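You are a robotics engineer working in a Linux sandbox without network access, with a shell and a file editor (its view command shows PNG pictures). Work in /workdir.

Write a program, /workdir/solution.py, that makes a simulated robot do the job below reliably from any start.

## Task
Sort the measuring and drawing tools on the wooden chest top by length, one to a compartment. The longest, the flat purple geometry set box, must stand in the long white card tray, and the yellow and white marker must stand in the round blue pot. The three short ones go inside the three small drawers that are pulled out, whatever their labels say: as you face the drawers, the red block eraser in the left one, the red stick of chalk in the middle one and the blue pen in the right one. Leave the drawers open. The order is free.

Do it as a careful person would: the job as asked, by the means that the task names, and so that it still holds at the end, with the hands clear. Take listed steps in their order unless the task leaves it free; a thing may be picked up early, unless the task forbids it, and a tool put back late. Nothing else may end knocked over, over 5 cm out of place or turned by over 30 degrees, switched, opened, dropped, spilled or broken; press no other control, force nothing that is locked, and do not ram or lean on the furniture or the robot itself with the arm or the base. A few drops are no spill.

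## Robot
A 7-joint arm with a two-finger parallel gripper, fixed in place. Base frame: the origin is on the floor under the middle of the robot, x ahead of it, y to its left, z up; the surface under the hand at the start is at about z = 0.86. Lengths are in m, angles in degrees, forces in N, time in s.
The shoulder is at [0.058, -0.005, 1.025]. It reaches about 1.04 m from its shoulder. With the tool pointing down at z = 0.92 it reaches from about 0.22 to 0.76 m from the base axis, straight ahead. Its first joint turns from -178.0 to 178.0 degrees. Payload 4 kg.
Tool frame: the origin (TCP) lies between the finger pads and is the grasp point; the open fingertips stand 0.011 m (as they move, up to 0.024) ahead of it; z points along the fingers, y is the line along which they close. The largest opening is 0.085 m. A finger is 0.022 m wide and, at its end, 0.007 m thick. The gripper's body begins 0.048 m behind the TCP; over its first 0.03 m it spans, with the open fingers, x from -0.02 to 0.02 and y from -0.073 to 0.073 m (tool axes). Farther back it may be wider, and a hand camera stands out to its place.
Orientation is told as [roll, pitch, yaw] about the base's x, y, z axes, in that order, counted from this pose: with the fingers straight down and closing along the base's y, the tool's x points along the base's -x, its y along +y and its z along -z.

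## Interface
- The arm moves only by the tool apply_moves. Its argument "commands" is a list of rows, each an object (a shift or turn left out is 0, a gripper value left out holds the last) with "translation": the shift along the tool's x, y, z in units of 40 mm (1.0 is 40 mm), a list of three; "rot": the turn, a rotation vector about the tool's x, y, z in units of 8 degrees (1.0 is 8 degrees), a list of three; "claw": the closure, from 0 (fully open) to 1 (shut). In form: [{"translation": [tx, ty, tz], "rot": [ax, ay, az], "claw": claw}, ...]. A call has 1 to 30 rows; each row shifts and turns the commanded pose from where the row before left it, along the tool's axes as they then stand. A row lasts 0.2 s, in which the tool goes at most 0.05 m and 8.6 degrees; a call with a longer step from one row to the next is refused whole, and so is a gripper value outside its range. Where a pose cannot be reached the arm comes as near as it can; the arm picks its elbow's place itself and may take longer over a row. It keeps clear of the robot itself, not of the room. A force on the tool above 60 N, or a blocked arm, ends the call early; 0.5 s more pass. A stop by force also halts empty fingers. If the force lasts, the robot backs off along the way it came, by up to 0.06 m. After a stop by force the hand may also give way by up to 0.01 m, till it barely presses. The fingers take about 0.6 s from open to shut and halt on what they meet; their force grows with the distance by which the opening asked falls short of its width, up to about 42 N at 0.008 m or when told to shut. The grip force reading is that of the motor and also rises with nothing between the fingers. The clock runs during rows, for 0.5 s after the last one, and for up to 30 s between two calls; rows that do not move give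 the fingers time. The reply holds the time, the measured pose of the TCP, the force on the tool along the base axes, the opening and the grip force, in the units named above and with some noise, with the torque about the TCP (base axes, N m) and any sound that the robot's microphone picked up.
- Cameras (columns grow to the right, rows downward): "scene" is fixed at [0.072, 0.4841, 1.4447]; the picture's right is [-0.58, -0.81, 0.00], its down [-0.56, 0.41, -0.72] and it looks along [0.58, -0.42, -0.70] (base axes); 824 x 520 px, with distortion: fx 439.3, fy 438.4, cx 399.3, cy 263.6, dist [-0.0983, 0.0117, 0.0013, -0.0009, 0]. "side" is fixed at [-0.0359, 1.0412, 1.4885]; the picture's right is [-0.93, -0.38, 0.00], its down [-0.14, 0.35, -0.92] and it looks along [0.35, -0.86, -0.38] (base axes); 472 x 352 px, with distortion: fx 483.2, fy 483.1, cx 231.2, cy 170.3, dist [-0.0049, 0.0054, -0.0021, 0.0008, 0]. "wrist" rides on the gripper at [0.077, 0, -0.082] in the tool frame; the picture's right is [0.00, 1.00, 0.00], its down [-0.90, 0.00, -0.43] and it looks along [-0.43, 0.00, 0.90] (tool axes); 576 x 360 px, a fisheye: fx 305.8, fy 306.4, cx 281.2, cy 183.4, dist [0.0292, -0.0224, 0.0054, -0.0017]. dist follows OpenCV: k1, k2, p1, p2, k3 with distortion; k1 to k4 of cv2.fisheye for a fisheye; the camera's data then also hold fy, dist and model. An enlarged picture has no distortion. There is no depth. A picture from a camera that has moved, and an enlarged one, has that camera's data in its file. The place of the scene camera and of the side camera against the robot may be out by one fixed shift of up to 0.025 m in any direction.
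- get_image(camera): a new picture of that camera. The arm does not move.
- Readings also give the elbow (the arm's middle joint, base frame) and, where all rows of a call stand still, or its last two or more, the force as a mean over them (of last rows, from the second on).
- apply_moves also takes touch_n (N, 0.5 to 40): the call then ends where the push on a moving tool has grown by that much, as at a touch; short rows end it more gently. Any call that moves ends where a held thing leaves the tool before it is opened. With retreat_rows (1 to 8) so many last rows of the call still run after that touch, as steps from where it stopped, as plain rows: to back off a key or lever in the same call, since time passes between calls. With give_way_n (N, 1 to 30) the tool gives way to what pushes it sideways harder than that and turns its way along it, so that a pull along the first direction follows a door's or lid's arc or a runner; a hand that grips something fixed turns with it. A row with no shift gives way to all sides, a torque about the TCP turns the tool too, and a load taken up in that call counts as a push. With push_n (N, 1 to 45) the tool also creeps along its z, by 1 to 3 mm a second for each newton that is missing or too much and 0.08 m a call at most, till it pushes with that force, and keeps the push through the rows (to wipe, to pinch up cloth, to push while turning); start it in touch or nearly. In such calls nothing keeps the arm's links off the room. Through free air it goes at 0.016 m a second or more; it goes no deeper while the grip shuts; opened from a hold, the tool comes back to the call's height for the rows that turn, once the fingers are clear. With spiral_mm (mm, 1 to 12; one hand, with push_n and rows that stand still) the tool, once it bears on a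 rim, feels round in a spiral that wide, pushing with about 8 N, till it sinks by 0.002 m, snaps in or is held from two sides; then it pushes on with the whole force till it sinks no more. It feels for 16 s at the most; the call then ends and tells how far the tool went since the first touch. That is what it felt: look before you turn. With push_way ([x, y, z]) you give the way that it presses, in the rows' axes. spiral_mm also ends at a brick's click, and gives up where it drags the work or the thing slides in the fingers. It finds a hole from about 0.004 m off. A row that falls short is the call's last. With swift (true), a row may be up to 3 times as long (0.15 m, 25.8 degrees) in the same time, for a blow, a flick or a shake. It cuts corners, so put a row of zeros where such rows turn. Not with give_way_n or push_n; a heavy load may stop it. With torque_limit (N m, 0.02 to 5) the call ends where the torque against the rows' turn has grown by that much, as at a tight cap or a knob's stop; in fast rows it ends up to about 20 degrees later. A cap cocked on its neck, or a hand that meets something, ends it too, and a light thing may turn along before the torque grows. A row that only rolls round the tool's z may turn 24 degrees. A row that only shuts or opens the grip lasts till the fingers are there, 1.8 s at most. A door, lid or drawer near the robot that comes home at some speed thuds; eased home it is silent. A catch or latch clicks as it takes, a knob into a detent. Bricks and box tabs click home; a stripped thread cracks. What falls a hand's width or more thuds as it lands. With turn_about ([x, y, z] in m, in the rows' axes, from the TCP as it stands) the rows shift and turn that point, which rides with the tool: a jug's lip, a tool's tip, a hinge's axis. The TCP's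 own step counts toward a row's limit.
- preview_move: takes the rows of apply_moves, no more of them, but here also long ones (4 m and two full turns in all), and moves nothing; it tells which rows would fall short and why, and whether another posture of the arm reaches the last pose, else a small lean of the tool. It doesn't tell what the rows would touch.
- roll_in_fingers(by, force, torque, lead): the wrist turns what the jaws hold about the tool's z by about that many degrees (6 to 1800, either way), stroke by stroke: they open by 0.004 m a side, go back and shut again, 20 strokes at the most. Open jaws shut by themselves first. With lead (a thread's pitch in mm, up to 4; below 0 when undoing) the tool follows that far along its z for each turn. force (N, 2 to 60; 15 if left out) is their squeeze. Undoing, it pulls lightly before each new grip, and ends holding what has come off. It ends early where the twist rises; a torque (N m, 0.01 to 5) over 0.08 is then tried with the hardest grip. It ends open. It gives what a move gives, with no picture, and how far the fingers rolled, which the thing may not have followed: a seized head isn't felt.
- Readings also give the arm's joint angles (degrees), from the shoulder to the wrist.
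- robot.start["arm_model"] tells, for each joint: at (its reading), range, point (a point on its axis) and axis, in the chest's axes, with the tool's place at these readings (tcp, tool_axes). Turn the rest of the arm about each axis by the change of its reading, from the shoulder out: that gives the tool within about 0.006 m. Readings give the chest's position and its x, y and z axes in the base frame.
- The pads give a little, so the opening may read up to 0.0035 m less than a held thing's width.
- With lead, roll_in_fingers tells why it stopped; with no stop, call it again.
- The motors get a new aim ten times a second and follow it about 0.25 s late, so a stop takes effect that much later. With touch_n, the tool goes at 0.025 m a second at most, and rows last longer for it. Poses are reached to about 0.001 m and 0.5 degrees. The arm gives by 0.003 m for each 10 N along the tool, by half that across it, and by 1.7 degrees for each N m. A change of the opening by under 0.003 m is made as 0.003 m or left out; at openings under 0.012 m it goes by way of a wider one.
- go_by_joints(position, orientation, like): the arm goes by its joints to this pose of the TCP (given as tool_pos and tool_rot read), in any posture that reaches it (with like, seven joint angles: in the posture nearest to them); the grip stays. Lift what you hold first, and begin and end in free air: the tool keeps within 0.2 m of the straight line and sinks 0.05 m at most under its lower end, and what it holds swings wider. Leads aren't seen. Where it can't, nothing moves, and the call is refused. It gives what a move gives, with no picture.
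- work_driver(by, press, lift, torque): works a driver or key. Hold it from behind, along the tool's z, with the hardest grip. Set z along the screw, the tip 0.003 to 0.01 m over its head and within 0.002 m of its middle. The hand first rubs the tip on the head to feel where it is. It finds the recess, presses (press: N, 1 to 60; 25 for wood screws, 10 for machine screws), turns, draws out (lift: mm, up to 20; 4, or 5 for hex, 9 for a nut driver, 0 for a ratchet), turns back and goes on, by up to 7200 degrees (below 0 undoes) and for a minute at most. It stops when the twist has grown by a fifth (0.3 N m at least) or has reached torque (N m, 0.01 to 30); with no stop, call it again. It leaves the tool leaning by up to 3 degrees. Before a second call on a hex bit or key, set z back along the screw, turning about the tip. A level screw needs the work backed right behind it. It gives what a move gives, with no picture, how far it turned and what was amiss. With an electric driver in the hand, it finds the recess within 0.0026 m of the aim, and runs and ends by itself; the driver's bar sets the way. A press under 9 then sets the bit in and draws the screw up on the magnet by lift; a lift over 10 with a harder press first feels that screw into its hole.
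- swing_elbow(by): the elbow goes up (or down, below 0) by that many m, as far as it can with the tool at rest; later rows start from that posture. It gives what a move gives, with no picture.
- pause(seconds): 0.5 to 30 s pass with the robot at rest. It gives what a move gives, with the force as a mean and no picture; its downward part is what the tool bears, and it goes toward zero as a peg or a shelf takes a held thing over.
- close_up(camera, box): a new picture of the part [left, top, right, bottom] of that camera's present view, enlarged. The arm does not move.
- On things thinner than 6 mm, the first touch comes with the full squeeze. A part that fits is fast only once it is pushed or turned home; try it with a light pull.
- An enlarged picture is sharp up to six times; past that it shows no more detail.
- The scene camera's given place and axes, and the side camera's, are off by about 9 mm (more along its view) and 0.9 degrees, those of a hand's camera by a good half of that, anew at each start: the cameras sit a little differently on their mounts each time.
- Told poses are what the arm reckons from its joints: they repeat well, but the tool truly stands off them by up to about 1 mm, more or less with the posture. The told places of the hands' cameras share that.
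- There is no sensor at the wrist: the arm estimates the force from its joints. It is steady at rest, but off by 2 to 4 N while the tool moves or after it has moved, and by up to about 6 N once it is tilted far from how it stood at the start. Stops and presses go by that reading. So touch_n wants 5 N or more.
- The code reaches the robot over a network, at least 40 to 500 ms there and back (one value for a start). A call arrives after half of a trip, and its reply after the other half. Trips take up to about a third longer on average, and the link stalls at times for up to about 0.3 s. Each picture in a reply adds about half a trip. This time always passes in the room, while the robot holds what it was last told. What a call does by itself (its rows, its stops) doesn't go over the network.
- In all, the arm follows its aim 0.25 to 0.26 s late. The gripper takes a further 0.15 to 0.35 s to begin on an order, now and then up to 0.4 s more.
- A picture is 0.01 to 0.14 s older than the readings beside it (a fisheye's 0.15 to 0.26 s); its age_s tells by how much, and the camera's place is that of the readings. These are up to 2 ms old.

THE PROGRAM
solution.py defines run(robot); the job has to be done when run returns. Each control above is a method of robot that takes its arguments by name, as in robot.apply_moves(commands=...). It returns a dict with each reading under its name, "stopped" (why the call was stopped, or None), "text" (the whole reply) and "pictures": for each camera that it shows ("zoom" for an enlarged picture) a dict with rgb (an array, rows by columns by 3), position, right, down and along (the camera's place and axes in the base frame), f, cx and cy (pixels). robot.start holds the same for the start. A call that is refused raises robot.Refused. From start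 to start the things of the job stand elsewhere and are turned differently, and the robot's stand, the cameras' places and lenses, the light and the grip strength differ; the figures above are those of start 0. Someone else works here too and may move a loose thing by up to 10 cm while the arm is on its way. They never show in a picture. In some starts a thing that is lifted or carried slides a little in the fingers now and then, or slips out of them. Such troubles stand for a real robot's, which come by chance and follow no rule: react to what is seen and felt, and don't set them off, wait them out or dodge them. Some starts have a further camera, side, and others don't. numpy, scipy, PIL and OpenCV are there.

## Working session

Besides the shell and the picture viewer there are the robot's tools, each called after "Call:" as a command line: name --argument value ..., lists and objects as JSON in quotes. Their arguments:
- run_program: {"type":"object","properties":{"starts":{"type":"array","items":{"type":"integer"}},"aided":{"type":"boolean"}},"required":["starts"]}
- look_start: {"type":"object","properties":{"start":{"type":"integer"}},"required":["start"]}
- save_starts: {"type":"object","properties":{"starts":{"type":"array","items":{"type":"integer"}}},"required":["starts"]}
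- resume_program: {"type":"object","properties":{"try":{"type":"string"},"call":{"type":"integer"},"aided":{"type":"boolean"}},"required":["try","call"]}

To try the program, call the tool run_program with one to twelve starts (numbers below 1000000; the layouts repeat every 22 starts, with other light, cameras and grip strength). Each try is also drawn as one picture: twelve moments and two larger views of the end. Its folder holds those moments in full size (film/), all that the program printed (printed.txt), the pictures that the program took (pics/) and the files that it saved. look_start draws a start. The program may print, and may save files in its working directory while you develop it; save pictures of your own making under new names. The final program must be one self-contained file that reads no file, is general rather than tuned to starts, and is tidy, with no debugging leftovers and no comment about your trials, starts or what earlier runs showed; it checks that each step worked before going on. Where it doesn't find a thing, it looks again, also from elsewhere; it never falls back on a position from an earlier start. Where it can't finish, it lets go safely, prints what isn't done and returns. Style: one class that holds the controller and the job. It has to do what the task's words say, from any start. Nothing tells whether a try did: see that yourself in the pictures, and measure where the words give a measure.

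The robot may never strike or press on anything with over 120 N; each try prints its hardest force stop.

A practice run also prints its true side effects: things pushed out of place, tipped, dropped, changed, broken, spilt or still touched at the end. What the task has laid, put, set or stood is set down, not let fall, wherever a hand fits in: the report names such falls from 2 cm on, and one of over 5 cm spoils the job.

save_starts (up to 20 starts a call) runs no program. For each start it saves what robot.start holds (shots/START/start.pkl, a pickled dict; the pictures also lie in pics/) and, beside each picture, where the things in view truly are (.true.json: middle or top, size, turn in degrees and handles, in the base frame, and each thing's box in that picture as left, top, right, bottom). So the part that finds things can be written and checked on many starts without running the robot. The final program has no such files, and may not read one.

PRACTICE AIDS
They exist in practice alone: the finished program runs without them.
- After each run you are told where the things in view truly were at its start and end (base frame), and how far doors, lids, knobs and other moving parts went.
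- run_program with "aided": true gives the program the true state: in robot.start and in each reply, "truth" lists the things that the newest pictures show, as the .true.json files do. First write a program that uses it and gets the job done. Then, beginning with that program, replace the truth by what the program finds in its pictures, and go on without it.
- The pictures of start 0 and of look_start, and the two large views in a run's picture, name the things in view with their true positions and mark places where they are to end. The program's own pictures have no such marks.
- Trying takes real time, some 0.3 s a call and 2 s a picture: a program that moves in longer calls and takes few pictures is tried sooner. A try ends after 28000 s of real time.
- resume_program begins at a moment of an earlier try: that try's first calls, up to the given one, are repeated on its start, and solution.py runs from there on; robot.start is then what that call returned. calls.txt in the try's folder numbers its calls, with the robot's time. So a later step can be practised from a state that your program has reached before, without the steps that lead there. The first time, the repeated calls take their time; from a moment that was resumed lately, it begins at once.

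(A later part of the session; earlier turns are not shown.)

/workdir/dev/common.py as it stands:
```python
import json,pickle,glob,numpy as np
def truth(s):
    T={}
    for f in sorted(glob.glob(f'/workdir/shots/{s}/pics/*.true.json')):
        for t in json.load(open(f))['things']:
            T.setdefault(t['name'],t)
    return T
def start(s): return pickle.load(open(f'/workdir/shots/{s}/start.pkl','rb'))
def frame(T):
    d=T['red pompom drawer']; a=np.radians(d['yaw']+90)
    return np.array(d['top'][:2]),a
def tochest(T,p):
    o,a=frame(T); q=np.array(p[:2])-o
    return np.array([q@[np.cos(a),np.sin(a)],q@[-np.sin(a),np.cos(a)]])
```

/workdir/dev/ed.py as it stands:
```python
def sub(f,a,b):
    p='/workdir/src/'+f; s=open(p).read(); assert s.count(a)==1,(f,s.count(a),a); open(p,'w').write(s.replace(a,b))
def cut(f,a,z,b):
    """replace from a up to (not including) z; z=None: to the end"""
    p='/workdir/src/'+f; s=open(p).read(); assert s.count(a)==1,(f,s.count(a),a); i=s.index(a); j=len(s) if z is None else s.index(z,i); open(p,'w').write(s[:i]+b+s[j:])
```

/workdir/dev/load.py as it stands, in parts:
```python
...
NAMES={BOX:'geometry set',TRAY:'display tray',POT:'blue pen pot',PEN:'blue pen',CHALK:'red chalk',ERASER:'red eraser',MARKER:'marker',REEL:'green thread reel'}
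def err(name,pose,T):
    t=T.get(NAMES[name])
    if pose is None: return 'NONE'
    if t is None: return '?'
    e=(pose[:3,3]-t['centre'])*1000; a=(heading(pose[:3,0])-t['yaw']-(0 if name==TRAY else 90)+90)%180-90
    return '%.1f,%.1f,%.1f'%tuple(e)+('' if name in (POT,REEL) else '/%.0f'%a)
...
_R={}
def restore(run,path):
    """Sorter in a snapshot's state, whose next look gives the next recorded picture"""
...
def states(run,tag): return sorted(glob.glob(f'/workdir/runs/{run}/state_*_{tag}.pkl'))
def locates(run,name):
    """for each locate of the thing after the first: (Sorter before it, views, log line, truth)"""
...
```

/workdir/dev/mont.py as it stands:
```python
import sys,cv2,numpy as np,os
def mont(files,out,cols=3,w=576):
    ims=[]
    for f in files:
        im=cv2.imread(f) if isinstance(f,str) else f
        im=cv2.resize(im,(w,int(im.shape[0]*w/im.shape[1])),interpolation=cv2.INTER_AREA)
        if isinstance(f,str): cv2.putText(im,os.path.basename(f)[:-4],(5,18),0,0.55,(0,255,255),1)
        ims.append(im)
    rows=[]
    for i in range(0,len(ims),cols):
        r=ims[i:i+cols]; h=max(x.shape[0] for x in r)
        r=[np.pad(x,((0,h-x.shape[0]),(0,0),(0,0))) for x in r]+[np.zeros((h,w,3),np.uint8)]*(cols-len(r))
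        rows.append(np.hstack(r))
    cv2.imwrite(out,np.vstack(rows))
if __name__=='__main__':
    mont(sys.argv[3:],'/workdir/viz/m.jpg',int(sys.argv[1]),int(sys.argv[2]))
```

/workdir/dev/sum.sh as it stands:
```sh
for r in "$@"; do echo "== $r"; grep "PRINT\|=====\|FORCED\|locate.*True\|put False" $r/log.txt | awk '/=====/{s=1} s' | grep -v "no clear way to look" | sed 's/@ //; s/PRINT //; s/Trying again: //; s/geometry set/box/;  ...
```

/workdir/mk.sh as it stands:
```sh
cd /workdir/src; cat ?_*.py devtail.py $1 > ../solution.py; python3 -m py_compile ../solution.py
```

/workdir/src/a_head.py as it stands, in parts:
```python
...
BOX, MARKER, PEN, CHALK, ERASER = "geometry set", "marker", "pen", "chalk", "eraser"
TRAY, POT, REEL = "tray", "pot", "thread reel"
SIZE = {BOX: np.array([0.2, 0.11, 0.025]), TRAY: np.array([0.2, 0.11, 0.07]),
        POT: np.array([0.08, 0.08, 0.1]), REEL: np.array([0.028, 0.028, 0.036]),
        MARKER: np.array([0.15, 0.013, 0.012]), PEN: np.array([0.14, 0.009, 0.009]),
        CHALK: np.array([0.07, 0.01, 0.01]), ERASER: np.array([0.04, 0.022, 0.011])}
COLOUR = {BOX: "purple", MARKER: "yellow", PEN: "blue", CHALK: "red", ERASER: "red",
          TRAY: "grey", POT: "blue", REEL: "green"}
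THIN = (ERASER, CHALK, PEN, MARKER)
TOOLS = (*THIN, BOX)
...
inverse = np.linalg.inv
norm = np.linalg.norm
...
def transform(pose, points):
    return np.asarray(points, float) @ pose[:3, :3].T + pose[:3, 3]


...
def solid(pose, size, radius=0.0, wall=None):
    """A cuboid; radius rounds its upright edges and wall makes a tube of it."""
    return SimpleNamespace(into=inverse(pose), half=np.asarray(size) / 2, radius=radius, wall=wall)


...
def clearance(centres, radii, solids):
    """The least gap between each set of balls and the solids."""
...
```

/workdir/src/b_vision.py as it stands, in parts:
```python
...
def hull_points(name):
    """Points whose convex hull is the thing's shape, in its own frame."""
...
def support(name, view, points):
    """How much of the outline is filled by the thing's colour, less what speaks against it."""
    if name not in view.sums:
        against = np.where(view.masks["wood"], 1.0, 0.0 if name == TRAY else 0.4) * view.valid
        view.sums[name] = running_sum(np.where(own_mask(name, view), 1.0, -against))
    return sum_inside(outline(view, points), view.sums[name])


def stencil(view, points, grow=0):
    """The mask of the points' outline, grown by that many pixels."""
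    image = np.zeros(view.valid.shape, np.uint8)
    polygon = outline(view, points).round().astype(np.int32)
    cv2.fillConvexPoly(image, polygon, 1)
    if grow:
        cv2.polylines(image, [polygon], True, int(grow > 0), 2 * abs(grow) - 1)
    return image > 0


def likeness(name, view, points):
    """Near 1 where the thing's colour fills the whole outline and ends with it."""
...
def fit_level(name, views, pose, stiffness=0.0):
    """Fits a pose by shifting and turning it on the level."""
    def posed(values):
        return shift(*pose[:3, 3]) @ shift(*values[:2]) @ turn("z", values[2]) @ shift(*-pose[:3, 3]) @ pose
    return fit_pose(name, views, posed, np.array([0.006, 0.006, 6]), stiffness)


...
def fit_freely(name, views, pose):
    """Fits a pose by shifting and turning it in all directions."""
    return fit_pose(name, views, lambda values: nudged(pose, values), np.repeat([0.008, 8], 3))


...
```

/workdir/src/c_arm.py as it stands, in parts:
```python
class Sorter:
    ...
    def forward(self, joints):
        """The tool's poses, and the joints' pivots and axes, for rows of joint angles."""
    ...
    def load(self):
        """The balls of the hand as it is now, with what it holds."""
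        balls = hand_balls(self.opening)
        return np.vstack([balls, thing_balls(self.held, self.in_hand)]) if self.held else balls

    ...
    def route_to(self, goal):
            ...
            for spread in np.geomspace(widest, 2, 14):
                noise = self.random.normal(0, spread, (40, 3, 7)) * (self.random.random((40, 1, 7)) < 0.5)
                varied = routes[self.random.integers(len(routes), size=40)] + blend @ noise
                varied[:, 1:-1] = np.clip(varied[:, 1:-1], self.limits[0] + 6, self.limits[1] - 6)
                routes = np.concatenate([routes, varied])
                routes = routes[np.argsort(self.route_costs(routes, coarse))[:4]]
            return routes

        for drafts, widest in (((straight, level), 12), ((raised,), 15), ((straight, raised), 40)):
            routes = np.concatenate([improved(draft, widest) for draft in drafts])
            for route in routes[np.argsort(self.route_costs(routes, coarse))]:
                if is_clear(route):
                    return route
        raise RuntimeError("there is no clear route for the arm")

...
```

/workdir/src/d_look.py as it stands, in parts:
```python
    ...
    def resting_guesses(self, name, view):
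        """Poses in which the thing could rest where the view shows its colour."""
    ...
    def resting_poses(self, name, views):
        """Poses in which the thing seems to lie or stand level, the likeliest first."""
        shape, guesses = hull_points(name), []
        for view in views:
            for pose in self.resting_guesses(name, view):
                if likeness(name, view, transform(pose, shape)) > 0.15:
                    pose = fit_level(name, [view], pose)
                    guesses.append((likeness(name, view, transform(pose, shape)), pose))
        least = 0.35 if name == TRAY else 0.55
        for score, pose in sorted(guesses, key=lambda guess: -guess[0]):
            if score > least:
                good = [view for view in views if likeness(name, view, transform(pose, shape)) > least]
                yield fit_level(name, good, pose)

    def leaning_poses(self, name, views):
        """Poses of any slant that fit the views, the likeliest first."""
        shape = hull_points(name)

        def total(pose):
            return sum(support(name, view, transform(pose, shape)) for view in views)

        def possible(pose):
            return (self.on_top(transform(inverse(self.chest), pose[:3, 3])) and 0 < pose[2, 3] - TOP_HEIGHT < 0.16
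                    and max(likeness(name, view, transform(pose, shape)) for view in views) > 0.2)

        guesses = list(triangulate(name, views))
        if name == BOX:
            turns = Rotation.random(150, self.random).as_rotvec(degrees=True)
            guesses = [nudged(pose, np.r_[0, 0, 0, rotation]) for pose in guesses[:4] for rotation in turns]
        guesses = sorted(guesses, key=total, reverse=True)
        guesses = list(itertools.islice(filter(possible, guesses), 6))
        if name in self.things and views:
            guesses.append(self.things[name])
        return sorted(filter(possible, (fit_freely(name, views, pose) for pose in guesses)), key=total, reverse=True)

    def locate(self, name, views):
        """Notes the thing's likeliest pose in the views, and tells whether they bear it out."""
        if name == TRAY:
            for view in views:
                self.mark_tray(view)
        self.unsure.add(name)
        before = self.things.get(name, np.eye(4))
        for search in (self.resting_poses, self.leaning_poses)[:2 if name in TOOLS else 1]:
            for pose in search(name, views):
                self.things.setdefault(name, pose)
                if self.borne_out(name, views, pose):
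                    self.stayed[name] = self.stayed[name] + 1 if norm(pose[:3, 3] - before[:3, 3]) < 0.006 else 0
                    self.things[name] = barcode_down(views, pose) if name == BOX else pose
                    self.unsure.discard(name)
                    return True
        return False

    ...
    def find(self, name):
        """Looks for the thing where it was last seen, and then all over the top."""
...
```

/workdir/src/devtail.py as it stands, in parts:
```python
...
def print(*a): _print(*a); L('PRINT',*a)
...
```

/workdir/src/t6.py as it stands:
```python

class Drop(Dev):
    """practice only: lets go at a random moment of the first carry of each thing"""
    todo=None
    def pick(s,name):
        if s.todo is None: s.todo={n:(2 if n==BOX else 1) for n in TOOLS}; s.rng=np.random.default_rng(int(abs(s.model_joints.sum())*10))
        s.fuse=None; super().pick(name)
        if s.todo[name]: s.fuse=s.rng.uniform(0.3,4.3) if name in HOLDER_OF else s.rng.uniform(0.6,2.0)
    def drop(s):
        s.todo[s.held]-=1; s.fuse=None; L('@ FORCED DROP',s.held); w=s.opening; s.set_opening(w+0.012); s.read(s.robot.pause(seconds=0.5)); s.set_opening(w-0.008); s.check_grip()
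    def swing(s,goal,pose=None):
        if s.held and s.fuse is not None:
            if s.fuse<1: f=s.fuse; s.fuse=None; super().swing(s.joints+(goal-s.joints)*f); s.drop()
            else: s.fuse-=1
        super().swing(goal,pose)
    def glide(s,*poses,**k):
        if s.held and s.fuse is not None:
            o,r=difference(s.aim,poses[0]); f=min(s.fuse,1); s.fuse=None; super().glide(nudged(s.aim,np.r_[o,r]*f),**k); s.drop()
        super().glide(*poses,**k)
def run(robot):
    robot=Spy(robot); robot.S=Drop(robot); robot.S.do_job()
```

```bash
cd /workdir; cat dev/events.py; python3 dev/events.py runs/017_start* | cut -c1-200 | head -60
```

```text
"""lists moves of things that are not held, slides in the hand and slips (aided runs)"""
import sys; sys.path.insert(0,'/workdir/dev')
from load import *
for run in sys.argv[1:]:
    run=os.path.basename(run); s=int(run.split('start')[1].split('_')[0]); C=inverse(true_chest(s)); R=rec(run); P={}; H={}; held=False; print(run); t0=0; tool=None
    for n,name,kw,r in R:
        if 'tool_pos' in r:
            prev=tool; tool=shift(*r["tool_pos"]) @ turn("xyz", r["tool_rot"]) @ DOWN; t=r['t']; was=held; held=r['gripper_force']>3 and r['gripper_width']<0.03
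            if held and not was: t0=t
            if r['stopped'] and 'as much as' not in r['stopped'] and (was or 'left the tool' not in r['stopped']): print('   #%d t%.1f (held %.1f)'%(n,t,t-t0),name,r['stopped'][:60],r.get('heard',''),transform(C,tool[:3,3]).round(3))
        for k in r.get('truth') or []:
            if k['name'] not in NAMES.values(): continue
            c=np.array(k['centre']); h=transform(inverse(tool),c); nm=k['name']
            if nm in P and norm(c-P[nm])>0.004 and norm(h-H[nm])>0.003:
                print('   #%d t%.1f'%(n,t),name[:2],nm,'HELD%.1f'%(t-t0) if held else '',transform(C,P[nm]).round(3),'->',transform(C,c).round(3),k['yaw'],k['tilt'],'inhand',(H[nm]*1000).round(),(h*1000).round())
            P[nm]=c; H[nm]=h
017_start40
   #143 t328.6 ap blue pen HELD22.5 [-0.048 -0.117  0.047] -> [-0.046 -0.116  0.02 ] -18.0 5 inhand [-5.  0. 32.] [-7.  1. 28.]
   #144 t330.4 ap blue pen  [-0.046 -0.116  0.02 ] -> [-0.043 -0.119  0.016] -17.0 60 inhand [-7.  1. 28.] [-7. -3. 32.]
   #168 t402.6 (held 14.8) go_by_joints the held thing left the tool; the commanded pose is now the   [-0.26   0.232  0.14 ]
   #168 t402.6 go marker  [-0.194  0.18   0.152] -> [-0.268  0.199  0.006] -165.0 180 inhand [-32.   1.  43.] [ -2. -18. 137.]
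   #190 t461.0 (held 17.6) go_by_joints the held thing left the tool; the commanded pose is now the  thud [-0.181  0.242  0.134]
   #190 t461.0 go marker  [-0.203  0.231  0.084] -> [-0.136  0.301  0.006] 43.0 0 inhand [-35.   1.  35.] [ 30.   7. 144.]
   #217 t537.6 ap marker  [-0.323  0.371  0.079] -> [-0.327  0.377  0.079] 109.0 79 inhand [-38.   0.  30.] [-35.  -0.  36.]
   #237 t587.8 ap geometry set  [-0.291 -0.368  0.012] -> [-0.332 -0.375  0.012] 45.0 90 inhand [-28.  -2.  32.] [-27.   3.  31.]
   #259 t644.5 go geometry set HELD13.6 [-0.283 -0.313  0.307] -> [-0.123 -0.233  0.286] 23.0 41 inhand [-42.  -1.  47.] [-49.  -1.  51.]
   #263 t652.8 go geometry set HELD21.9 [-0.123 -0.271  0.222] -> [-0.142 -0.308  0.183] -37.0 5 inhand [-49.  -0.  50.] [-56.   0.  48.]
017_start41
   #191 t525.5 ap marker  [-0.155  0.248  0.079] -> [-0.15   0.253  0.077] -178.0 72 inhand [-33.  -1.  42.] [-30.  -1.  49.]
   #208 t574.3 ap geometry set  [-0.292 -0.367  0.012] -> [-0.333 -0.374  0.012] 45.0 90 inhand [29.  2. 32.] [27. -4. 31.]
017_start42
   #32 t80.9 ap red eraser  [-0.182 -0.023  0.005] -> [-0.155  0.07   0.005] -43.0 0 inhand [  1.   2. 101.] [-18.  95.  26.]
   #118 t311.5 (held 2.5) apply_moves stopped in row 8: the held thing left the tool; the commande  [-0.244 -0.084  0.118]
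   #118 t311.5 ap blue pen  [-0.243 -0.055  0.004] -> [-0.256 -0.056  0.004] 45.0 179 inhand [-13.  -1.  35.] [ 37.  13. 112.]
   #145 t402.0 ap blue pen HELD23.8 [-0.035 -0.113  0.041] -> [-0.035 -0.112  0.016] -20.0 149 inhand [-13.   0.  34.] [-15.   1.  32.]
   #180 t499.1 ap marker  [-0.321  0.385  0.079] -> [-0.327  0.39   0.078] 46.0 78 inhand [-37.  -0.  30.] [-35.  -4.  37.]
   #224 t609.9 go geometry set HELD18.0 [-0.116 -0.296  0.189] -> [-0.117 -0.334  0.228] -3.0 42 inhand [-41.   0.  49.] [-46.  -1.  52.]
017_start49
   #105 t218.2 (held 5.0) go_by_joints the held thing left the tool; the commanded pose is now the  thud [-0.237 -0.038  0.119]
   #105 t218.2 go blue pen  [-0.244  0.036  0.095] -> [-0.225 -0.025  0.004] -161.0 120 inhand [-6. -0. 31.] [ 33.  -3. 112.]
   #126 t270.9 (held 2.3) apply_moves stopped in row 9: the held thing left the tool; the commande  [-0.252 -0.043  0.117]
   #126 t270.9 ap blue pen  [-0.225 -0.025  0.005] -> [-0.249 -0.02   0.004] 19.0 0 inhand [-5. -0. 30.] [ 41.   7. 108.]
   #185 t421.6 ap marker  [-0.146  0.371  0.079] -> [-0.145  0.378  0.078] 135.0 82 inhand [-32.   1.  43.] [-29.  -3.  48.]
017_start51
   #128 t315.0 (held 1.5) apply_moves stopped in row 5: the held thing left the tool; the commande  [-0.231  0.325  0.068]
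   #129 t321.8 ap marker  [-0.171  0.337  0.006] -> [-0.109  0.309  0.006] -33.0 0 inhand [-22.  -0.  84.] [-80. -39.  91.]
   #157 t398.6 ap marker  [-0.104  0.255  0.079] -> [-0.105  0.262  0.078] 165.0 78 inhand [-41.   0.  49.] [-36.  -4.  56.]
   #196 t513.7 go geometry set HELD13.4 [-0.147 -0.357  0.216] -> [-0.138 -0.373  0.193] 10.0 51 inhand [-41.   0.  48.] [-44.   0.  50.]
017_start56
   #48 t106.7 (held 5.2) go_by_joints the held thing left the tool; the commanded pose is now the   [-0.234  0.073  0.114]
   #48 t106.7 go red eraser  [-0.243  0.065  0.096] -> [-0.218  0.066  0.005] 40.0 0 inhand [ 2.  0. 21.] [ 22.  17. 107.]
   #162 t387.2 ap marker  [-0.319  0.333  0.006] -> [-0.279  0.285  0.006] -97.0 0 inhand [-40.   1. 108.] [-98.   2.  39.]
   #197 t467.2 ap marker  [-0.201  0.317  0.079] -> [-0.2    0.325  0.078] -124.0 74 inhand [-36.   1.  35.] [-33.   3.  41.]
   #240 t573.0 go geometry set HELD15.7 [-0.142 -0.26   0.195] -> [-0.182 -0.313  0.265] -2.0 42 inhand [-40.   0.  51.] [-46.   0.  54.]
017_start57
   #136 t349.1 ap blue pen HELD26.2 [-0.034 -0.139  0.039] -> [-0.035 -0.139  0.016] 111.0 1 inhand [-12.   0.  36.] [-13.   0.  31.]
   #165 t414.6 ap marker  [-0.125  0.31   0.079] -> [-0.12   0.314  0.078] 162.0 74 inhand [-33.  -1.  42.] [-30.  -2.  48.]
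017_start61
   #74 t180.4 ap red chalk  [-0.179 -0.047  0.005] -> [-0.21   0.039  0.005] 52.0 0 inhand [  1.   0. 102.] [ 89. -23.   7.]
   #166 t399.1 ap marker  [-0.145  0.233  0.079] -> [-0.139  0.237  0.077] 17.0 73 inhand [-31.  -1.  42.] [-28.   2.  49.]
```

```bash
cd /workdir; N=40 sh dev/sum.sh runs/017_start40 runs/017_start41 runs/017_start49 runs/017_start61 | cut -c1-700
```

```text
== runs/017_start40

pick eraser|locate eraser 2 True [-62 124 15] rise 0 err [ 1.1 -0.6 -1.5] sorted|
pick chalk|locate chalk 2 True [-62 -3 15] rise 0 err [ 0.1 -1.1 -1 ] sorted|
pick pen|put False|locate pen 2 True [-255 -78 4] rise 0 err [-1.4 1.3 0.5] |
pick pen|locate pen 2 True [ -38 -117 14] rise 0 err [ 2.8 3.3 -1.5] sorted|
pick marker|the marker slipped out of the fingers.|locate marker 2 True [-267 200 6] rise 0 err [ 1 0.2 -0 ] |
pick marker|the marker slipped out of the fingers.|locate marker 2 True [-135 301 6] rise 0 err [ 1.7 -0.7 -0 ] |
pick marker|Skipping a look: there is no clear route for the arm.|locate marker 2 True [-327 380 89] rise -83 err [-0.9 0.5 10.3] sorted|
pick box|locate box 2 True [-331 -374 12] rise 0 err [ 0.4 -2 0.5] |locate box 2 True [-139 -307 100] rise 90 err [ 2.3 1.1 -4 ] sorted|
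== runs/017_start41

pick eraser|the eraser is not where it was.|locate eraser 2 True [-185 71 11] rise 0 err [ 0.4 -1.6 6 ] |
pick eraser|the eraser is not where it was.|locate eraser 2 True [-184 71 5] rise 0 err [ 1 -1 0.5] |
pick eraser|locate eraser 2 True [-70 125 15] rise 0 err [ 0.7 -0.6 -1.5] sorted|
pick chalk|locate chalk 2 True [-62 -1 15] rise 0 err [ 0.4 -1.2 -1 ] sorted|
pick pen|put False|locate pen 2 True [-255 -19 4] rise 0 err [-2.1 2.4 0.5] |
pick pen|locate pen 2 True [ -38 -115 14] rise 0 err [ 2.2 1.8 -1.5] sorted|
pick marker|locate marker 2 True [-147 253 76] rise -73 err [ 1 0.1 -1.1] sorted|
pick box|locate box 2 True [-333 -373 12] rise 0 err [ 0.1 -1.3 0.5] |locate box 2 True [-100 -385 100] rise 90 err [ 2.2 0.7 -4 ] sorted|
== runs/017_start49

pick eraser|locate eraser 2 True [-70 125 15] rise 0 err [ 0.2 0.5 -1.5] sorted|
pick chalk|locate chalk 2 True [-62 3 15] rise 0 err [-0.2 0.3 -1 ] sorted|
pick pen|the pen slipped out of the fingers.|locate pen 2 True [-222 -22 4] rise 0 err [-0.5 4.3 0.5] |
pick pen|the pen slipped out of the fingers.|locate pen 2 True [-246 -16 4] rise 0 err [-0.6 4 0.5] |
pick pen|locate pen 2 True [ -39 -114 14] rise 0 err [ 0.8 2.6 -1.5] sorted|
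pick marker|locate marker 2 True [-146 377 78] rise -73 err [ 0.1 -1.7 -0.1] sorted|
pick box|locate box 2 True [-332 -366 12] rise 0 err [-0.2 0.7 0.5] |locate box 2 True [ -99 -335 100] rise 90 err [ 1 2.6 -4 ] sorted|
== runs/017_start61

pick eraser|locate eraser 2 True [-62 125 15] rise 0 err [ 0.1 0.4 -1.5] sorted|
pick chalk|the chalk is not where it was.|locate chalk 2 True [-209 39 5] rise 0 err [ 0.1 0.6 -0 ] |
pick chalk|locate chalk 2 True [-63 3 15] rise 0 err [ 0.1 -0.3 -1 ] sorted|
pick pen|locate pen 2 True [ -37 -114 14] rise 0 err [ 1 2.5 -1.5] sorted|
pick marker|locate marker 2 True [-140 237 75] rise -73 err [-0.4 -0.2 -2 ] sorted|
pick box|the tray is not where it was.|locate box 2 True [-291 -368 12] rise 0 err [ 0.6 -0.4 0.5] |locate tray 1 True [-123 -488 35] rise 0 err [-0.4 0.6 -0 ] |
pick box|the tray is not where it was.|locate box 2 True [-291 -367 12] rise 0 err [ 0 -0.1 0.5] |locate tray 1 True [-123 -487 35] rise 0 err [-0.9 1 -0 ] |
pick box|locate box 2 True [-334 -367 12] rise 0 err [-0.3 0 0.5] |locate box 2 True [-121 -488 100] rise 90 err [ 1.8 1.4 -4 ] sorted|
```

```bash
cd /workdir; cat dev/ov.py; for r in 41 57 61; do grep -n "ABSENT\|not where" runs/017_start$r/log.txt | head -6; grep -B3 "not where" runs/017_start$r/log.txt | grep get_image; done
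```

```text
"""overlay of the believed things on pictures: ov.py COLS WIDTH RUN call# ... (uses the last state before the call)"""
import sys; sys.path.insert(0,'/workdir/dev')
from load import *
from mont import mont
import load
ims=[]
for a in sys.argv[3:]:
    if '_' in a: run=a; continue
    n=int(a); f=max((f for f in states(run,'*') if int(os.path.basename(f).split('_')[1])<=n),key=lambda f:int(os.path.basename(f).split('_')[1]))
    S=restore(run,f); R=load._R[run]; S.robot.cur=R[n-1][3]; S.robot.pic=R[n][3]; S.unsure=set(); v=S.look(); im=bgr(v)
    for m,p in S.things.items():
        if m==S.held: p=S.tool@S.in_hand
        P=transform(p,hull_points(m))
        if transform(inverse(v.pose),P)[:,2].min()>0.01: cv2.polylines(im,[outline(v,P).astype(np.int32)],True,(0,0,255) if m in S.unsure else (0,255,0))
    im[~v.valid]//=2; cv2.putText(im,a,(5,32),0,1,(0,255,255),2); ims.append(im)
mont(ims,'/workdir/viz/m.jpg',int(sys.argv[1]),int(sys.argv[2]))
36:PRINT Trying again: the eraser is not where it was.
51:PRINT Trying again: the eraser is not where it was.
# 34 get_image
# 48 get_image
36:PRINT Trying again: the eraser is not where it was.
54:PRINT Trying again: the eraser is not where it was.
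# 34 get_image
# 51 get_image
88:@ ABSENT {'chalk'}
89:PRINT Trying again: the chalk is not where it was.
221:@ ABSENT {'tray'}
222:PRINT Trying again: the tray is not where it was.
238:@ ABSENT {'tray'}
239:PRINT Trying again: the tray is not where it was.
# 78 get_image
# 181 get_image
# 195 get_image
```

```bash
cd /workdir; python3 dev/ov.py 2 640 017_start41 34 017_start57 34 51 017_start61 181
```

```text
(no output)
```

View /workdir/viz/m.jpg

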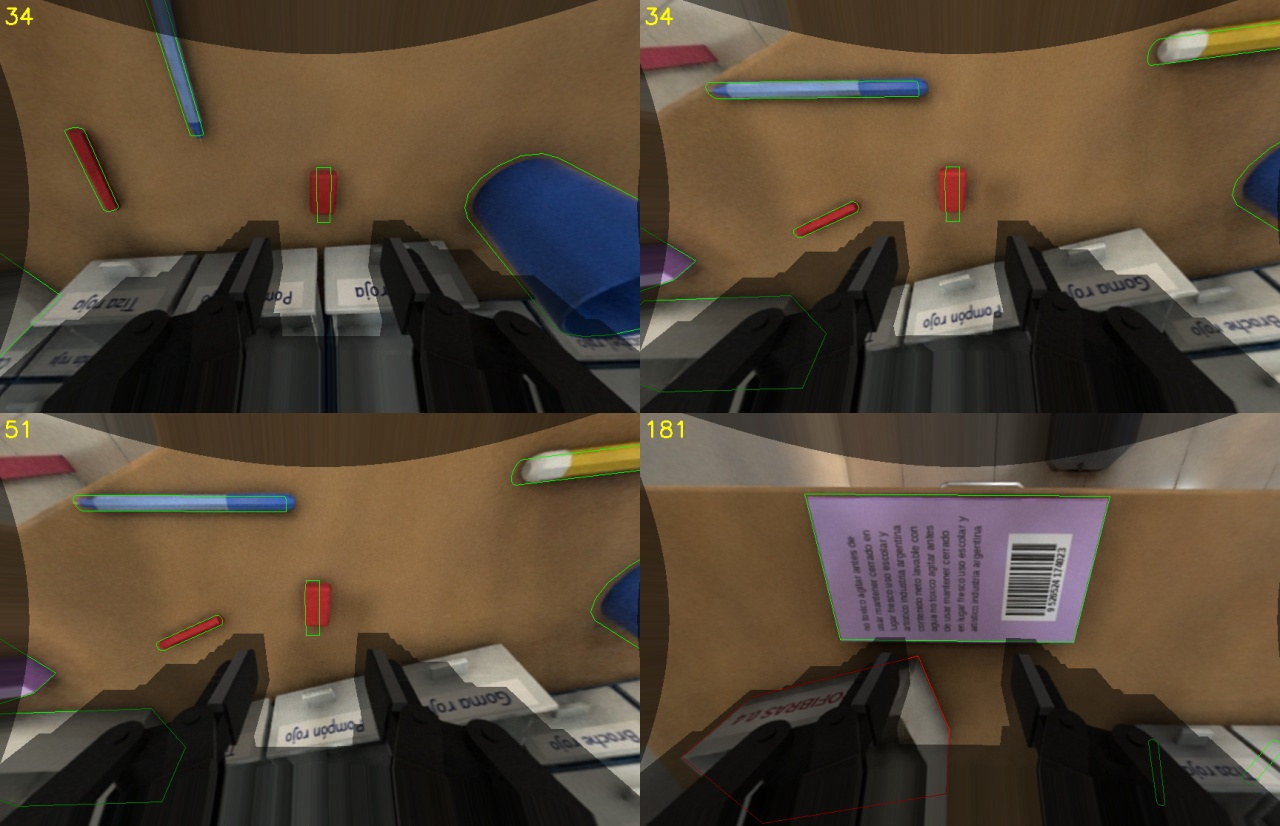

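```bash
cd /workdir/dev; python3 - <<'EOF'
from ed import *
cut('d_look.py','''        shape, guesses = hull_points(name), []
        for view in views:''','''    def leaning_poses''','''        shape, least, fits = hull_points(name), 0.35 if name == TRAY else 0.55, []
        for view in views:
            for pose in self.resting_guesses(name, view):
                if likeness(name, view, transform(pose, shape)) > 0.15:
                    pose = fit_level(name, [view], pose)
                    good = [other for other in views if likeness(name, other, transform(pose, shape)) > least]
                    fits += [fit_level(name, good, pose)] if good else []
        return sorted(fits, key=lambda pose: -sum(max(0, likeness(name, view, transform(pose, shape))) ** 2
                                                  for view in views))

''')
EOF
cat ed.py; cat /tmp/s.py; cat carry.py; grep -n "def leaning_poses" ../src/d_look.py
```

```text
def sub(f,a,b):
    p='/workdir/src/'+f; s=open(p).read(); assert s.count(a)==1,(f,s.count(a),a); open(p,'w').write(s.replace(a,b))
def cut(f,a,z,b):
    """replace from a up to (not including) z; z=None: to the end"""
    p='/workdir/src/'+f; s=open(p).read(); assert s.count(a)==1,(f,s.count(a),a); i=s.index(a); j=len(s) if z is None else s.index(z,i); open(p,'w').write(s[:i]+b+s[j:])
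import sys,time; sys.path.insert(0,'/workdir/dev')
from load import *
for run in sys.argv[1:]:
    s=int(run.split('start')[1]); S,V=replay_views(run,lambda n,k:k<8)
    fit=fit_wall(V,rough_wall(V)); S.chest=open_drawers(V,fit[0]); S.mounting=fit[1]
    o,r=difference(true_chest(s),S.chest); out=[]; t=time.time()
    for name in (TRAY, POT, BOX, REEL, *THIN):
        S.locate(name,V[3:]); out.append(name[:3]+' '+err(name,S.things.get(name),truth(s%22)))
    print(run,(o*1000).round(1),r.round(2)[2],' | '.join(out),'boxdir %.0f'%heading((inverse(S.chest)@S.things[BOX])[:3,0]),'%.0fs'%(time.time()-t))
"""re-plans each carry of a run offline and prints the path of the thing's middle"""
import sys,time; sys.path.insert(0,'/workdir/dev')
from load import *
def show(S,route):
    J=np.vstack([np.linspace(a,b,3,endpoint=False) for a,b in zip(route,route[1:])]+[route[-1:]]); P=inverse(S.chest)@S.forward(J)[0]@S.in_hand
    return ' '.join('%d/%d'%(-p[0,3]*100,p[2,3]*100) for p in P)+' y %.2f..%.2f'%(P[:,1,3].min(),P[:,1,3].max())
for run in sys.argv[2:]:
    run=os.path.basename(run)
    for f in states(run,'put'):
        if pickle.load(open(f,'rb'))['held']!=globals()[sys.argv[1]]: continue
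        S=restore(run,f); t=time.time(); plan=S.choose(S.put_plans(S.held,S.in_hand,list(S.home_paths(S.held))),20)
        try: r=S.route_to(plan.joints); print(run[4:],S.joints.round().astype(int),(plan.joints-S.joints).round().astype(int),'%.0fs'%(time.time()-t),'\n    ',show(S,r))
        except RuntimeError as e: print(run,e)
        break
150:    def leaning_poses(self, name, views):
```

```bash
cd /workdir/dev; (python3 /tmp/s.py 017_start41 017_start57 017_start40 017_start61 016_start3 | sed 's/\.[0-9]//g' > /tmp/o1 &) ; cat > flown.py <<'EOF'
"""the path (x/z in cm, chest frame) of the held thing as it was really carried"""
import sys; sys.path.insert(0,'/workdir/dev')
from load import *
import load
for run in sys.argv[2:]:
    run=os.path.basename(run)
    for f in states(run,'put'):
        if pickle.load(open(f,'rb'))['held']!=globals()[sys.argv[1]]: continue
        S=restore(run,f); n0=int(os.path.basename(f).split('_')[1]); route=[S.joints]; t0=None
        for n,name,kw,r in load._R[run][n0:]:
            if n==n0: t0=r['t']; continue
            if name!='go_by_joints': break
            if 't' in r: route.append(np.array(r['joint angles'])); t=r['t']
        J=np.vstack([np.linspace(a,b,3,endpoint=False) for a,b in zip(route,route[1:])]+[route[-1:]]); P=inverse(S.chest)@S.forward(J)[0]@S.in_hand
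        print(run[9:],(route[-1]-route[0]).round().astype(int),' '.join('%d/%d'%(-p[0,3]*100,p[2,3]*100) for p in P),'%.0fs'%(t-t0))
EOF
python3 flown.py BOX ../runs/017_*; python3 flown.py MARKER ../runs/017_*; sleep 20; cat /tmp/o1
```

```text
40 [  97  -19    9    3    3 -169  -36] 27/10 26/14 26/21 28/30 22/28 17/27 12/29 12/25 12/23 12/21 12/21 12/21 12/23 12/21 12/20 14/19 19s
41 [ 82 -15  11  -9  18 153 -30] 27/10 25/11 24/12 24/14 22/15 19/18 17/22 14/22 13/21 13/21 12/19 10/19 10/19 16s
42 [  97  -24   13   14    7 -161  -42] 27/10 24/14 21/17 19/20 15/19 13/20 11/22 10/19 11/18 11/19 11/20 11/21 12/23 12/25 12/28 12/31 11/25 11/21 11/19 21s
49 [  98  -23   20    6   13 -151  -41] 27/10 21/14 16/18 12/20 12/19 13/19 14/21 14/20 15/19 15/17 15/17 16/16 16/16 17/17 16/19 15/23 13/21 11/19 10/19 18s
51 [ 103  -24   19   15   14 -156  -46] 27/10 22/13 18/17 14/21 12/17 12/16 13/19 13/19 13/20 12/21 12/22 11/25 11/27 11/22 11/20 10/19 18s
56 [ 98 -12  15 -21   4 166 -37] 27/10 21/14 17/18 13/22 12/18 11/16 11/16 12/17 13/18 14/19 15/22 16/24 18/27 17/21 15/18 13/20 17s
57 [ 10  11 -41 -57  39  -2  32] 27/10 24/11 21/12 19/13 19/13 19/12 19/12 16/15 14/18 11/21 11/21 11/20 11/19 11s
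61 [ 60 -13  -4 -10  36 153 -33] 27/10 23/11 20/13 17/16 16/14 16/14 16/16 16/16 16/16 15/17 15/18 14/20 14/23 14/19 13/18 12/19 16s
40 [ 54   7  -3 -19  52  30  88] 24/9 22/10 20/12 19/15 28/10 31/9 27/10 12s
40 [ 24   8  30  -2 -41   1  74] 23/9 23/10 22/11 22/12 22/10 21/9 20/8 17/10 17/12 17/12 15s
40 [-42  -3 -14  29 -70 -14  78] 17/9 17/9 17/10 17/12 18/11 19/11 20/10 19/12 17/14 15/17 20/17 26/18 32/20 12s
41 [ -3  -7  10  -6 -20  -3 177] 26/9 25/9 24/9 24/8 23/10 22/12 21/13 18/16 16/19 14/22 14/20 15/20 15/20 16s
42 [-29   7 -17  16 -63 -17 117] 24/9 24/9 22/10 18/11 20/11 21/11 23/11 21/13 19/14 17/16 19/16 24/18 31/20 17s
49 [ 29   3 -14  -9  60  -4  80] 24/9 24/9 23/9 23/9 21/9 20/9 19/9 18/12 18/16 18/20 17/20 16/20 14/20 11s
51 [-38  18 -23 -22 -42   5 -68] 14/9 14/9 14/9 15/11 14/11 14/11 13/12 12/14 12/17 11/21 11/20 10/20 10/20 11s
56 [-46  -5   6   4 -84 -31  44] 25/9 26/8 26/9 25/11 24/12 22/12 20/14 19/16 17/18 16/21 17/21 18/20 19/20 11s
57 [16 -5 -5 -9 57 -2 80] 24/9 24/9 23/8 23/7 24/8 24/8 25/9 21/12 18/16 15/21 14/20 13/20 12/20 11s
61 [  0   6 -21  -8  13 -19 132] 28/9 26/9 24/9 21/9 21/9 21/10 21/10 20/14 19/17 18/21 17/20 15/20 14/20 13s
```

```bash
cd /workdir/dev; cat /tmp/o1; python3 - <<'EOF'
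from ed import *
sub('c_arm.py','''(((straight, level), 12), ((raised,), 15)''','''(((straight, level) * (3 if self.held == BOX else 1), 12), ((raised,), 15)''')
EOF
python3 carry.py BOX 017_start40 017_start40 017_start42 017_start56 > /tmp/o2 & python3 carry.py BOX 017_start40 017_start51 017_start49 016_start1; wait; cat /tmp/o2
```

```text
start40 [-52  57 -10 105 -86  82  71] [  97  -19   10    3    2 -168  -36] 13s 
     27/10 23/13 20/15 18/16 17/15 15/17 14/20 12/21 12/23 14/26 14/21 14/19 14/19 y -0.37..-0.18
start51 [-56  58 -16 105 -83  78  70] [ 103  -25   19   15   15 -156  -45] 12s 
     27/10 22/13 18/17 14/21 12/17 12/16 13/19 13/20 12/22 11/27 10/22 11/20 10/19 y -0.37..-0.28
start49 [-61  59 -24 106 -81  71  71] [  96  -23   18    6   14 -152  -40] 12s 
     27/10 21/13 16/16 13/21 12/20 12/20 12/20 12/21 11/23 10/28 10/23 10/20 10/19 y -0.37..-0.19
start1 [-56  58 -16 105 -84  78  71] [ 107  -24   25   14   14 -152  -48] 12s 
     27/10 20/14 15/18 12/23 12/19 12/18 12/19 12/20 12/23 11/27 10/22 10/20 10/19 y -0.37..-0.28
start40 [-52  57 -10 105 -86  82  71] [  97  -19   10    3    2 -168  -36] 12s 
     27/10 23/13 20/15 18/16 17/15 15/17 14/20 12/21 12/23 14/26 14/21 14/19 14/19 y -0.37..-0.18
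start40 [-52  57 -10 105 -86  82  71] [  97  -19   10    3    2 -168  -36] 13s 
     27/10 23/13 20/15 18/16 17/15 15/17 14/20 12/21 12/23 14/26 14/21 14/19 14/19 y -0.37..-0.18
start42 [-63  58 -17 104 -77  80  69] [  97  -25   13   14    8 -161  -42] 13s 
     27/10 21/13 17/16 14/20 13/18 13/18 13/22 12/20 12/21 12/25 12/22 12/20 11/19 y -0.41..-0.28
start56 [ -47   55  -13  115   87  -79 -100] [ 98 -12  15 -21   4 166 -37] 11s 
     27/10 24/12 20/17 17/23 14/20 13/18 14/18 14/17 15/19 17/23 14/22 13/20 13/19 y -0.39..-0.32
```

```bash
sleep 45; cat /tmp/o1; pgrep -fa s.py
```

```text
017_start41 [-1 -0  0. ] 03 tra 0,-1,-0/-0 | pot 2,0,-0 | geo 0,-2,0/-0 | thr ? | era 1,-1,0/0 | cha 0,-1,-0/-0 | pen 0,-1,0/-0 | mar 2,-2,-0/0 boxdir -90 4s
017_start57 [-0 -1.   0. ] -06 tra 1,-2,-0/-1 | pot 1,0,-0 | geo -0,-1,0/-0 | thr ? | era 1,-1,0/1 | cha 1,-1,-0/0 | pen 0,-1,0/-1 | mar 1,-0,-0/1 boxdir -90 4s
017_start40 [-0 -1  0. ] -02 tra 1,-2,-0/-0 | pot -0,-2,-0 | geo -0,-2,0/-0 | thr ? | era 1,-1,0/-0 | cha 2,-2,-0/-1 | pen -1,-3,0/-1 | mar -0,-0,-0/-1 boxdir -90 5s
017_start61 [-0. -0.  0.] -06 tra -0,0,-0/0 | pot 1,0,-0 | geo -0,-0,0/-0 | thr ? | era 0,-0,0/1 | cha 1,-1,-0/-1 | pen -3,1,0/-0 | mar 0,-1,-0/-1 boxdir -90 7s
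016_start3 [-3 -1  0. ] -08 tra -0,-1,-0/0 | pot 2,-2,-0 | geo -0,-3,0/-0 | thr ? | era 0,-1,6/5 | cha 0,-2,-0/-0 | pen -2,-1,0/0 | mar 2,-3,-0/0 boxdir -90 7s
```

```bash
cd /workdir/dev; cat > /tmp/e.py <<'EOF'
import sys,time; sys.path.insert(0,'/workdir/dev')
from load import *
for run in sys.argv[1:]:
  for S,V,l,T in locates(run,ERASER):
    if len(V)<2: continue
    best={}
    for p in S.resting_poses(ERASER,V):
        k=int(np.argmax(np.abs(p[2,:3]))); sh=transform(p,hull_points(ERASER))
        best.setdefault(k,(round(sum(max(0,likeness(ERASER,v,sh))**2 for v in V),2),round(sum(support(ERASER,v,sh) for v in V))))
    print(run,len(V),T['red eraser']['centre'][2],{k:tuple(map(float,v)) for k,v in best.items()})
EOF
python3 /tmp/e.py 016_start3 017_start41 017_start57 016_start1 016_start6 > /tmp/o2 & python3 /tmp/e.py 016_start8 016_start11 017_start56 017_start42 017_start49 017_start51; wait; cat /tmp/o2
```

```text
016_start8 5 0.865 {2: (2.63, 1713.0), 1: (2.3, 1442.0), 0: (0.7, 401.0)}
016_start8 2 0.865 {2: (1.72, 1287.0), 1: (1.5, 1046.0), 0: (0.61, 51.0)}
016_start8 2 0.865 {2: (1.77, 1294.0), 1: (1.48, 1040.0), 0: (0.6, 49.0)}
016_start8 2 0.877 {2: (1.84, 1365.0), 1: (1.7, 999.0), 0: (0.76, 626.0)}
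016_start11 5 0.865 {2: (3.6, 2464.0), 1: (2.94, 1816.0), 0: (1.45, 531.0)}
016_start11 2 0.865 {0: (1.25, 878.0), 2: (0.8, 1076.0), 1: (0.74, 788.0)}
016_start11 3 0.865 {2: (1.78, 1958.0), 0: (1.72, 1278.0), 1: (1.37, 959.0)}
016_start11 2 0.877 {2: (1.85, 1442.0), 1: (1.72, 1035.0), 0: (0.8, 758.0)}
017_start56 5 0.865 {2: (2.76, 1758.0), 1: (2.29, 1326.0), 0: (1.02, 804.0)}
017_start56 2 0.865 {2: (1.91, 1107.0), 1: (1.53, 779.0), 0: (1.29, 717.0)}
017_start56 2 0.877 {2: (1.9, 1548.0), 1: (1.51, 1056.0), 0: (0.79, 791.0)}
017_start42 5 0.865 {2: (1.94, 1109.0), 1: (1.63, 776.0), 0: (1.12, 339.0)}
017_start42 2 0.865 {2: (1.78, 1343.0), 1: (1.21, 934.0), 0: (0.72, 518.0)}
017_start42 2 0.877 {2: (1.85, 1418.0), 1: (1.67, 1034.0), 0: (0.74, 738.0)}
017_start49 5 0.865 {2: (3.69, 2257.0), 1: (3.31, 1472.0), 0: (2.27, 733.0)}
017_start49 2 0.877 {1: (1.84, 1084.0), 2: (1.79, 1480.0), 0: (0.88, 817.0)}
017_start51 5 0.865 {2: (2.76, 1905.0), 1: (2.28, 1598.0), 0: (0.82, 426.0)}
017_start51 2 0.877 {2: (1.77, 1441.0), 1: (1.74, 1054.0), 0: (0.81, 795.0)}
016_start3 5 0.865 {1: (3.06, 2110.0), 2: (2.71, 1906.0), 0: (1.21, 829.0)}
016_start3 2 0.865 {2: (1.66, 1419.0), 1: (1.36, 1155.0), 0: (0.62, 681.0)}
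016_start3 2 0.877 {1: (1.67, 982.0), 2: (1.54, 1267.0), 0: (1.16, 837.0)}
017_start41 5 0.865 {2: (2.69, 1924.0), 1: (2.64, 1720.0), 0: (0.78, 448.0)}
017_start41 2 0.865 {2: (1.84, 1468.0), 1: (1.67, 1224.0), 0: (0.54, 360.0)}
017_start41 2 0.865 {2: (1.89, 1510.0), 1: (1.6, 1238.0), 0: (0.55, 538.0)}
017_start41 2 0.877 {2: (1.84, 1556.0), 1: (1.65, 1129.0), 0: (0.76, 812.0)}
017_start57 5 0.865 {2: (2.73, 1787.0), 1: (2.7, 1173.0), 0: (0.92, 710.0)}
017_start57 2 0.865 {2: (1.8, 1464.0), 1: (1.52, 1234.0), 0: (0.73, 600.0)}
017_start57 2 0.865 {2: (1.77, 1448.0), 1: (1.57, 1219.0), 0: (0.74, 618.0)}
017_start57 2 0.877 {2: (1.86, 1569.0), 1: (1.42, 1097.0), 0: (0.82, 852.0)}
016_start1 5 0.865 {2: (2.68, 1725.0), 1: (2.28, 1290.0), 0: (1.25, 884.0)}
016_start1 2 0.865 {0: (1.11, 851.0), 2: (0.88, 1085.0), 1: (0.67, 785.0)}
016_start1 3 0.865 {2: (1.85, 1993.0), 0: (1.51, 1250.0), 1: (1.11, 1304.0)}
016_start1 2 0.877 {1: (1.74, 1054.0), 2: (1.72, 1414.0), 0: (0.86, 796.0)}
016_start6 5 0.865 {2: (2.75, 1719.0), 1: (2.45, 1442.0), 0: (0.92, 719.0)}
016_start6 2 0.871 {}
016_start6 3 0.871 {1: (0.89, 552.0), 0: (0.7, 469.0)}
016_start6 3 0.871 {1: (0.89, 552.0), 0: (0.7, 469.0)}
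016_start6 5 0.871 {1: (2.59, 1211.0), 2: (1.43, 734.0), 0: (0.91, 463.0)}
016_start6 2 0.882 {1: (1.44, 814.0), 0: (0.9, 589.0), 2: (0.63, 594.0)}
```

```bash
cd /workdir/dev; python3 - <<'EOF'
from ed import *
sub('d_look.py','''        return sorted(fits, key=lambda pose: -sum(max(0, likeness(name, view, transform(pose, shape))) ** 2
                                                  for view in views))
''','''        return by_support(name, views, fits)
''')
sub('d_look.py','''        def total(pose):
            return sum(support(name, view, transform(pose, shape)) for view in views)

''','')
sub('d_look.py','''        guesses = sorted(guesses, key=total, reverse=True)
        guesses = list(itertools.islice(filter(possible, guesses), 6))
''','''        guesses = list(itertools.islice(filter(possible, by_support(name, views, guesses)), 6))
''')
sub('d_look.py','''        return sorted(filter(possible, (fit_freely(name, views, pose) for pose in guesses)), key=total, reverse=True)
''','''        return by_support(name, views, filter(possible, (fit_freely(name, views, pose) for pose in guesses)))
''')
sub('b_vision.py','''def stencil(view''','''def by_support(name, views, poses):
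    """The poses, those that the views support best first."""
    shape = hull_points(name)
    return sorted(poses, key=lambda pose: -sum(support(name, view, transform(pose, shape)) for view in views))


def stencil(view''')
sub('d_look.py','''        before = self.things.get(name, np.eye(4))
        for search in (self.resting_poses, self.leaning_poses)[:2 if name in TOOLS else 1]:
            for pose in search(name, views):
                self.things.setdefault(name, pose)
''','''        before = self.things.get(name, np.eye(4))
        taken = [solid(pose, SIZE[other]) for other, pose in self.things.items()
                 if other in THIN and COLOUR[other] == COLOUR[name] and other not in (*self.unsure, self.held)]
        for search in (self.resting_poses, self.leaning_poses)[:2 if name in TOOLS else 1]:
            for pose in search(name, views):
                if clearance(pose[None, :3, 3], 0.003, taken) < 0:
                    continue
                self.things.setdefault(name, pose)
''')
EOF
cat > /tmp/all.py <<'EOF'
import sys; sys.path.insert(0,'/workdir/dev')
from load import *
import time
for run in sys.argv[1:]:
  n=0; t0=time.time()
  for name in THIN:
    for S,V,l,T in locates(run,name):
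        old='True' in l; r=S.locate(name,V); p=S.things.get(name); t=T.get(NAMES[name]); n+=1
        e=norm(p[:3,3]-t['centre']) if r and t else 0
        if r!=old or e>0.007: print(run,name,V[-1].n if V else None,len(V),'old',old,'new',r,err(name,p,T),'|',l[l.find('rise'):][:45])
  print(run,n,'%.0fs'%(time.time()-t0))
EOF
python3 /tmp/all.py 016_start3 016_start1 016_start6 017_start42 > /tmp/o2 & python3 /tmp/all.py 016_start8 016_start11 017_start56 017_start40; wait; cat /tmp/o2
```

```text
016_start8 16 9s
016_start11 pen 30 5 old True new False -0.8,2.7,0.5/-0 | rise 0 err [-0.8  2.7  0.5] 
016_start11 15 11s
017_start56 16 8s
017_start40 marker 228 2 old True new True -0.9,0.5,10.3/18 | rise -83 err [-0.9  0.5 10.3] sorted
017_start40 14 8s
016_start3 chalk 161 2 old True new True -3.1,-4.1,17.7/0 | rise 2 err [-3.1 -4.1 17.7] sorted
016_start3 marker 296 5 old True new True -1.3,2.9,13.5/8 | rise -65 err [-1.3  2.9 13.5] sorted
016_start3 15 10s
016_start1 marker 343 5 old True new True -5.8,12.5,0.5/-88 | rise -85 err [-5.8 12.5  0.5] sorted
016_start1 23 14s
016_start6 pen 226 2 old True new True 1.4,8.5,-1.5/-0 | rise 0 err [ 1.4  8.5 -1.5] sorted
016_start6 18 12s
017_start42 marker 27 5 old True new False 1.3,-0.9,-0.0/-0 | rise 0 err [ 1.3 -0.9 -0. ] 
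017_start42 marker 188 2 old True new True -0.5,-2.5,17.3/-56 | rise -82 err [-0.5 -2.5 17.3] sorted
017_start42 12 8s
```

```bash
cd /workdir; sh mk.sh t6.py
```

```text
(no output)
```

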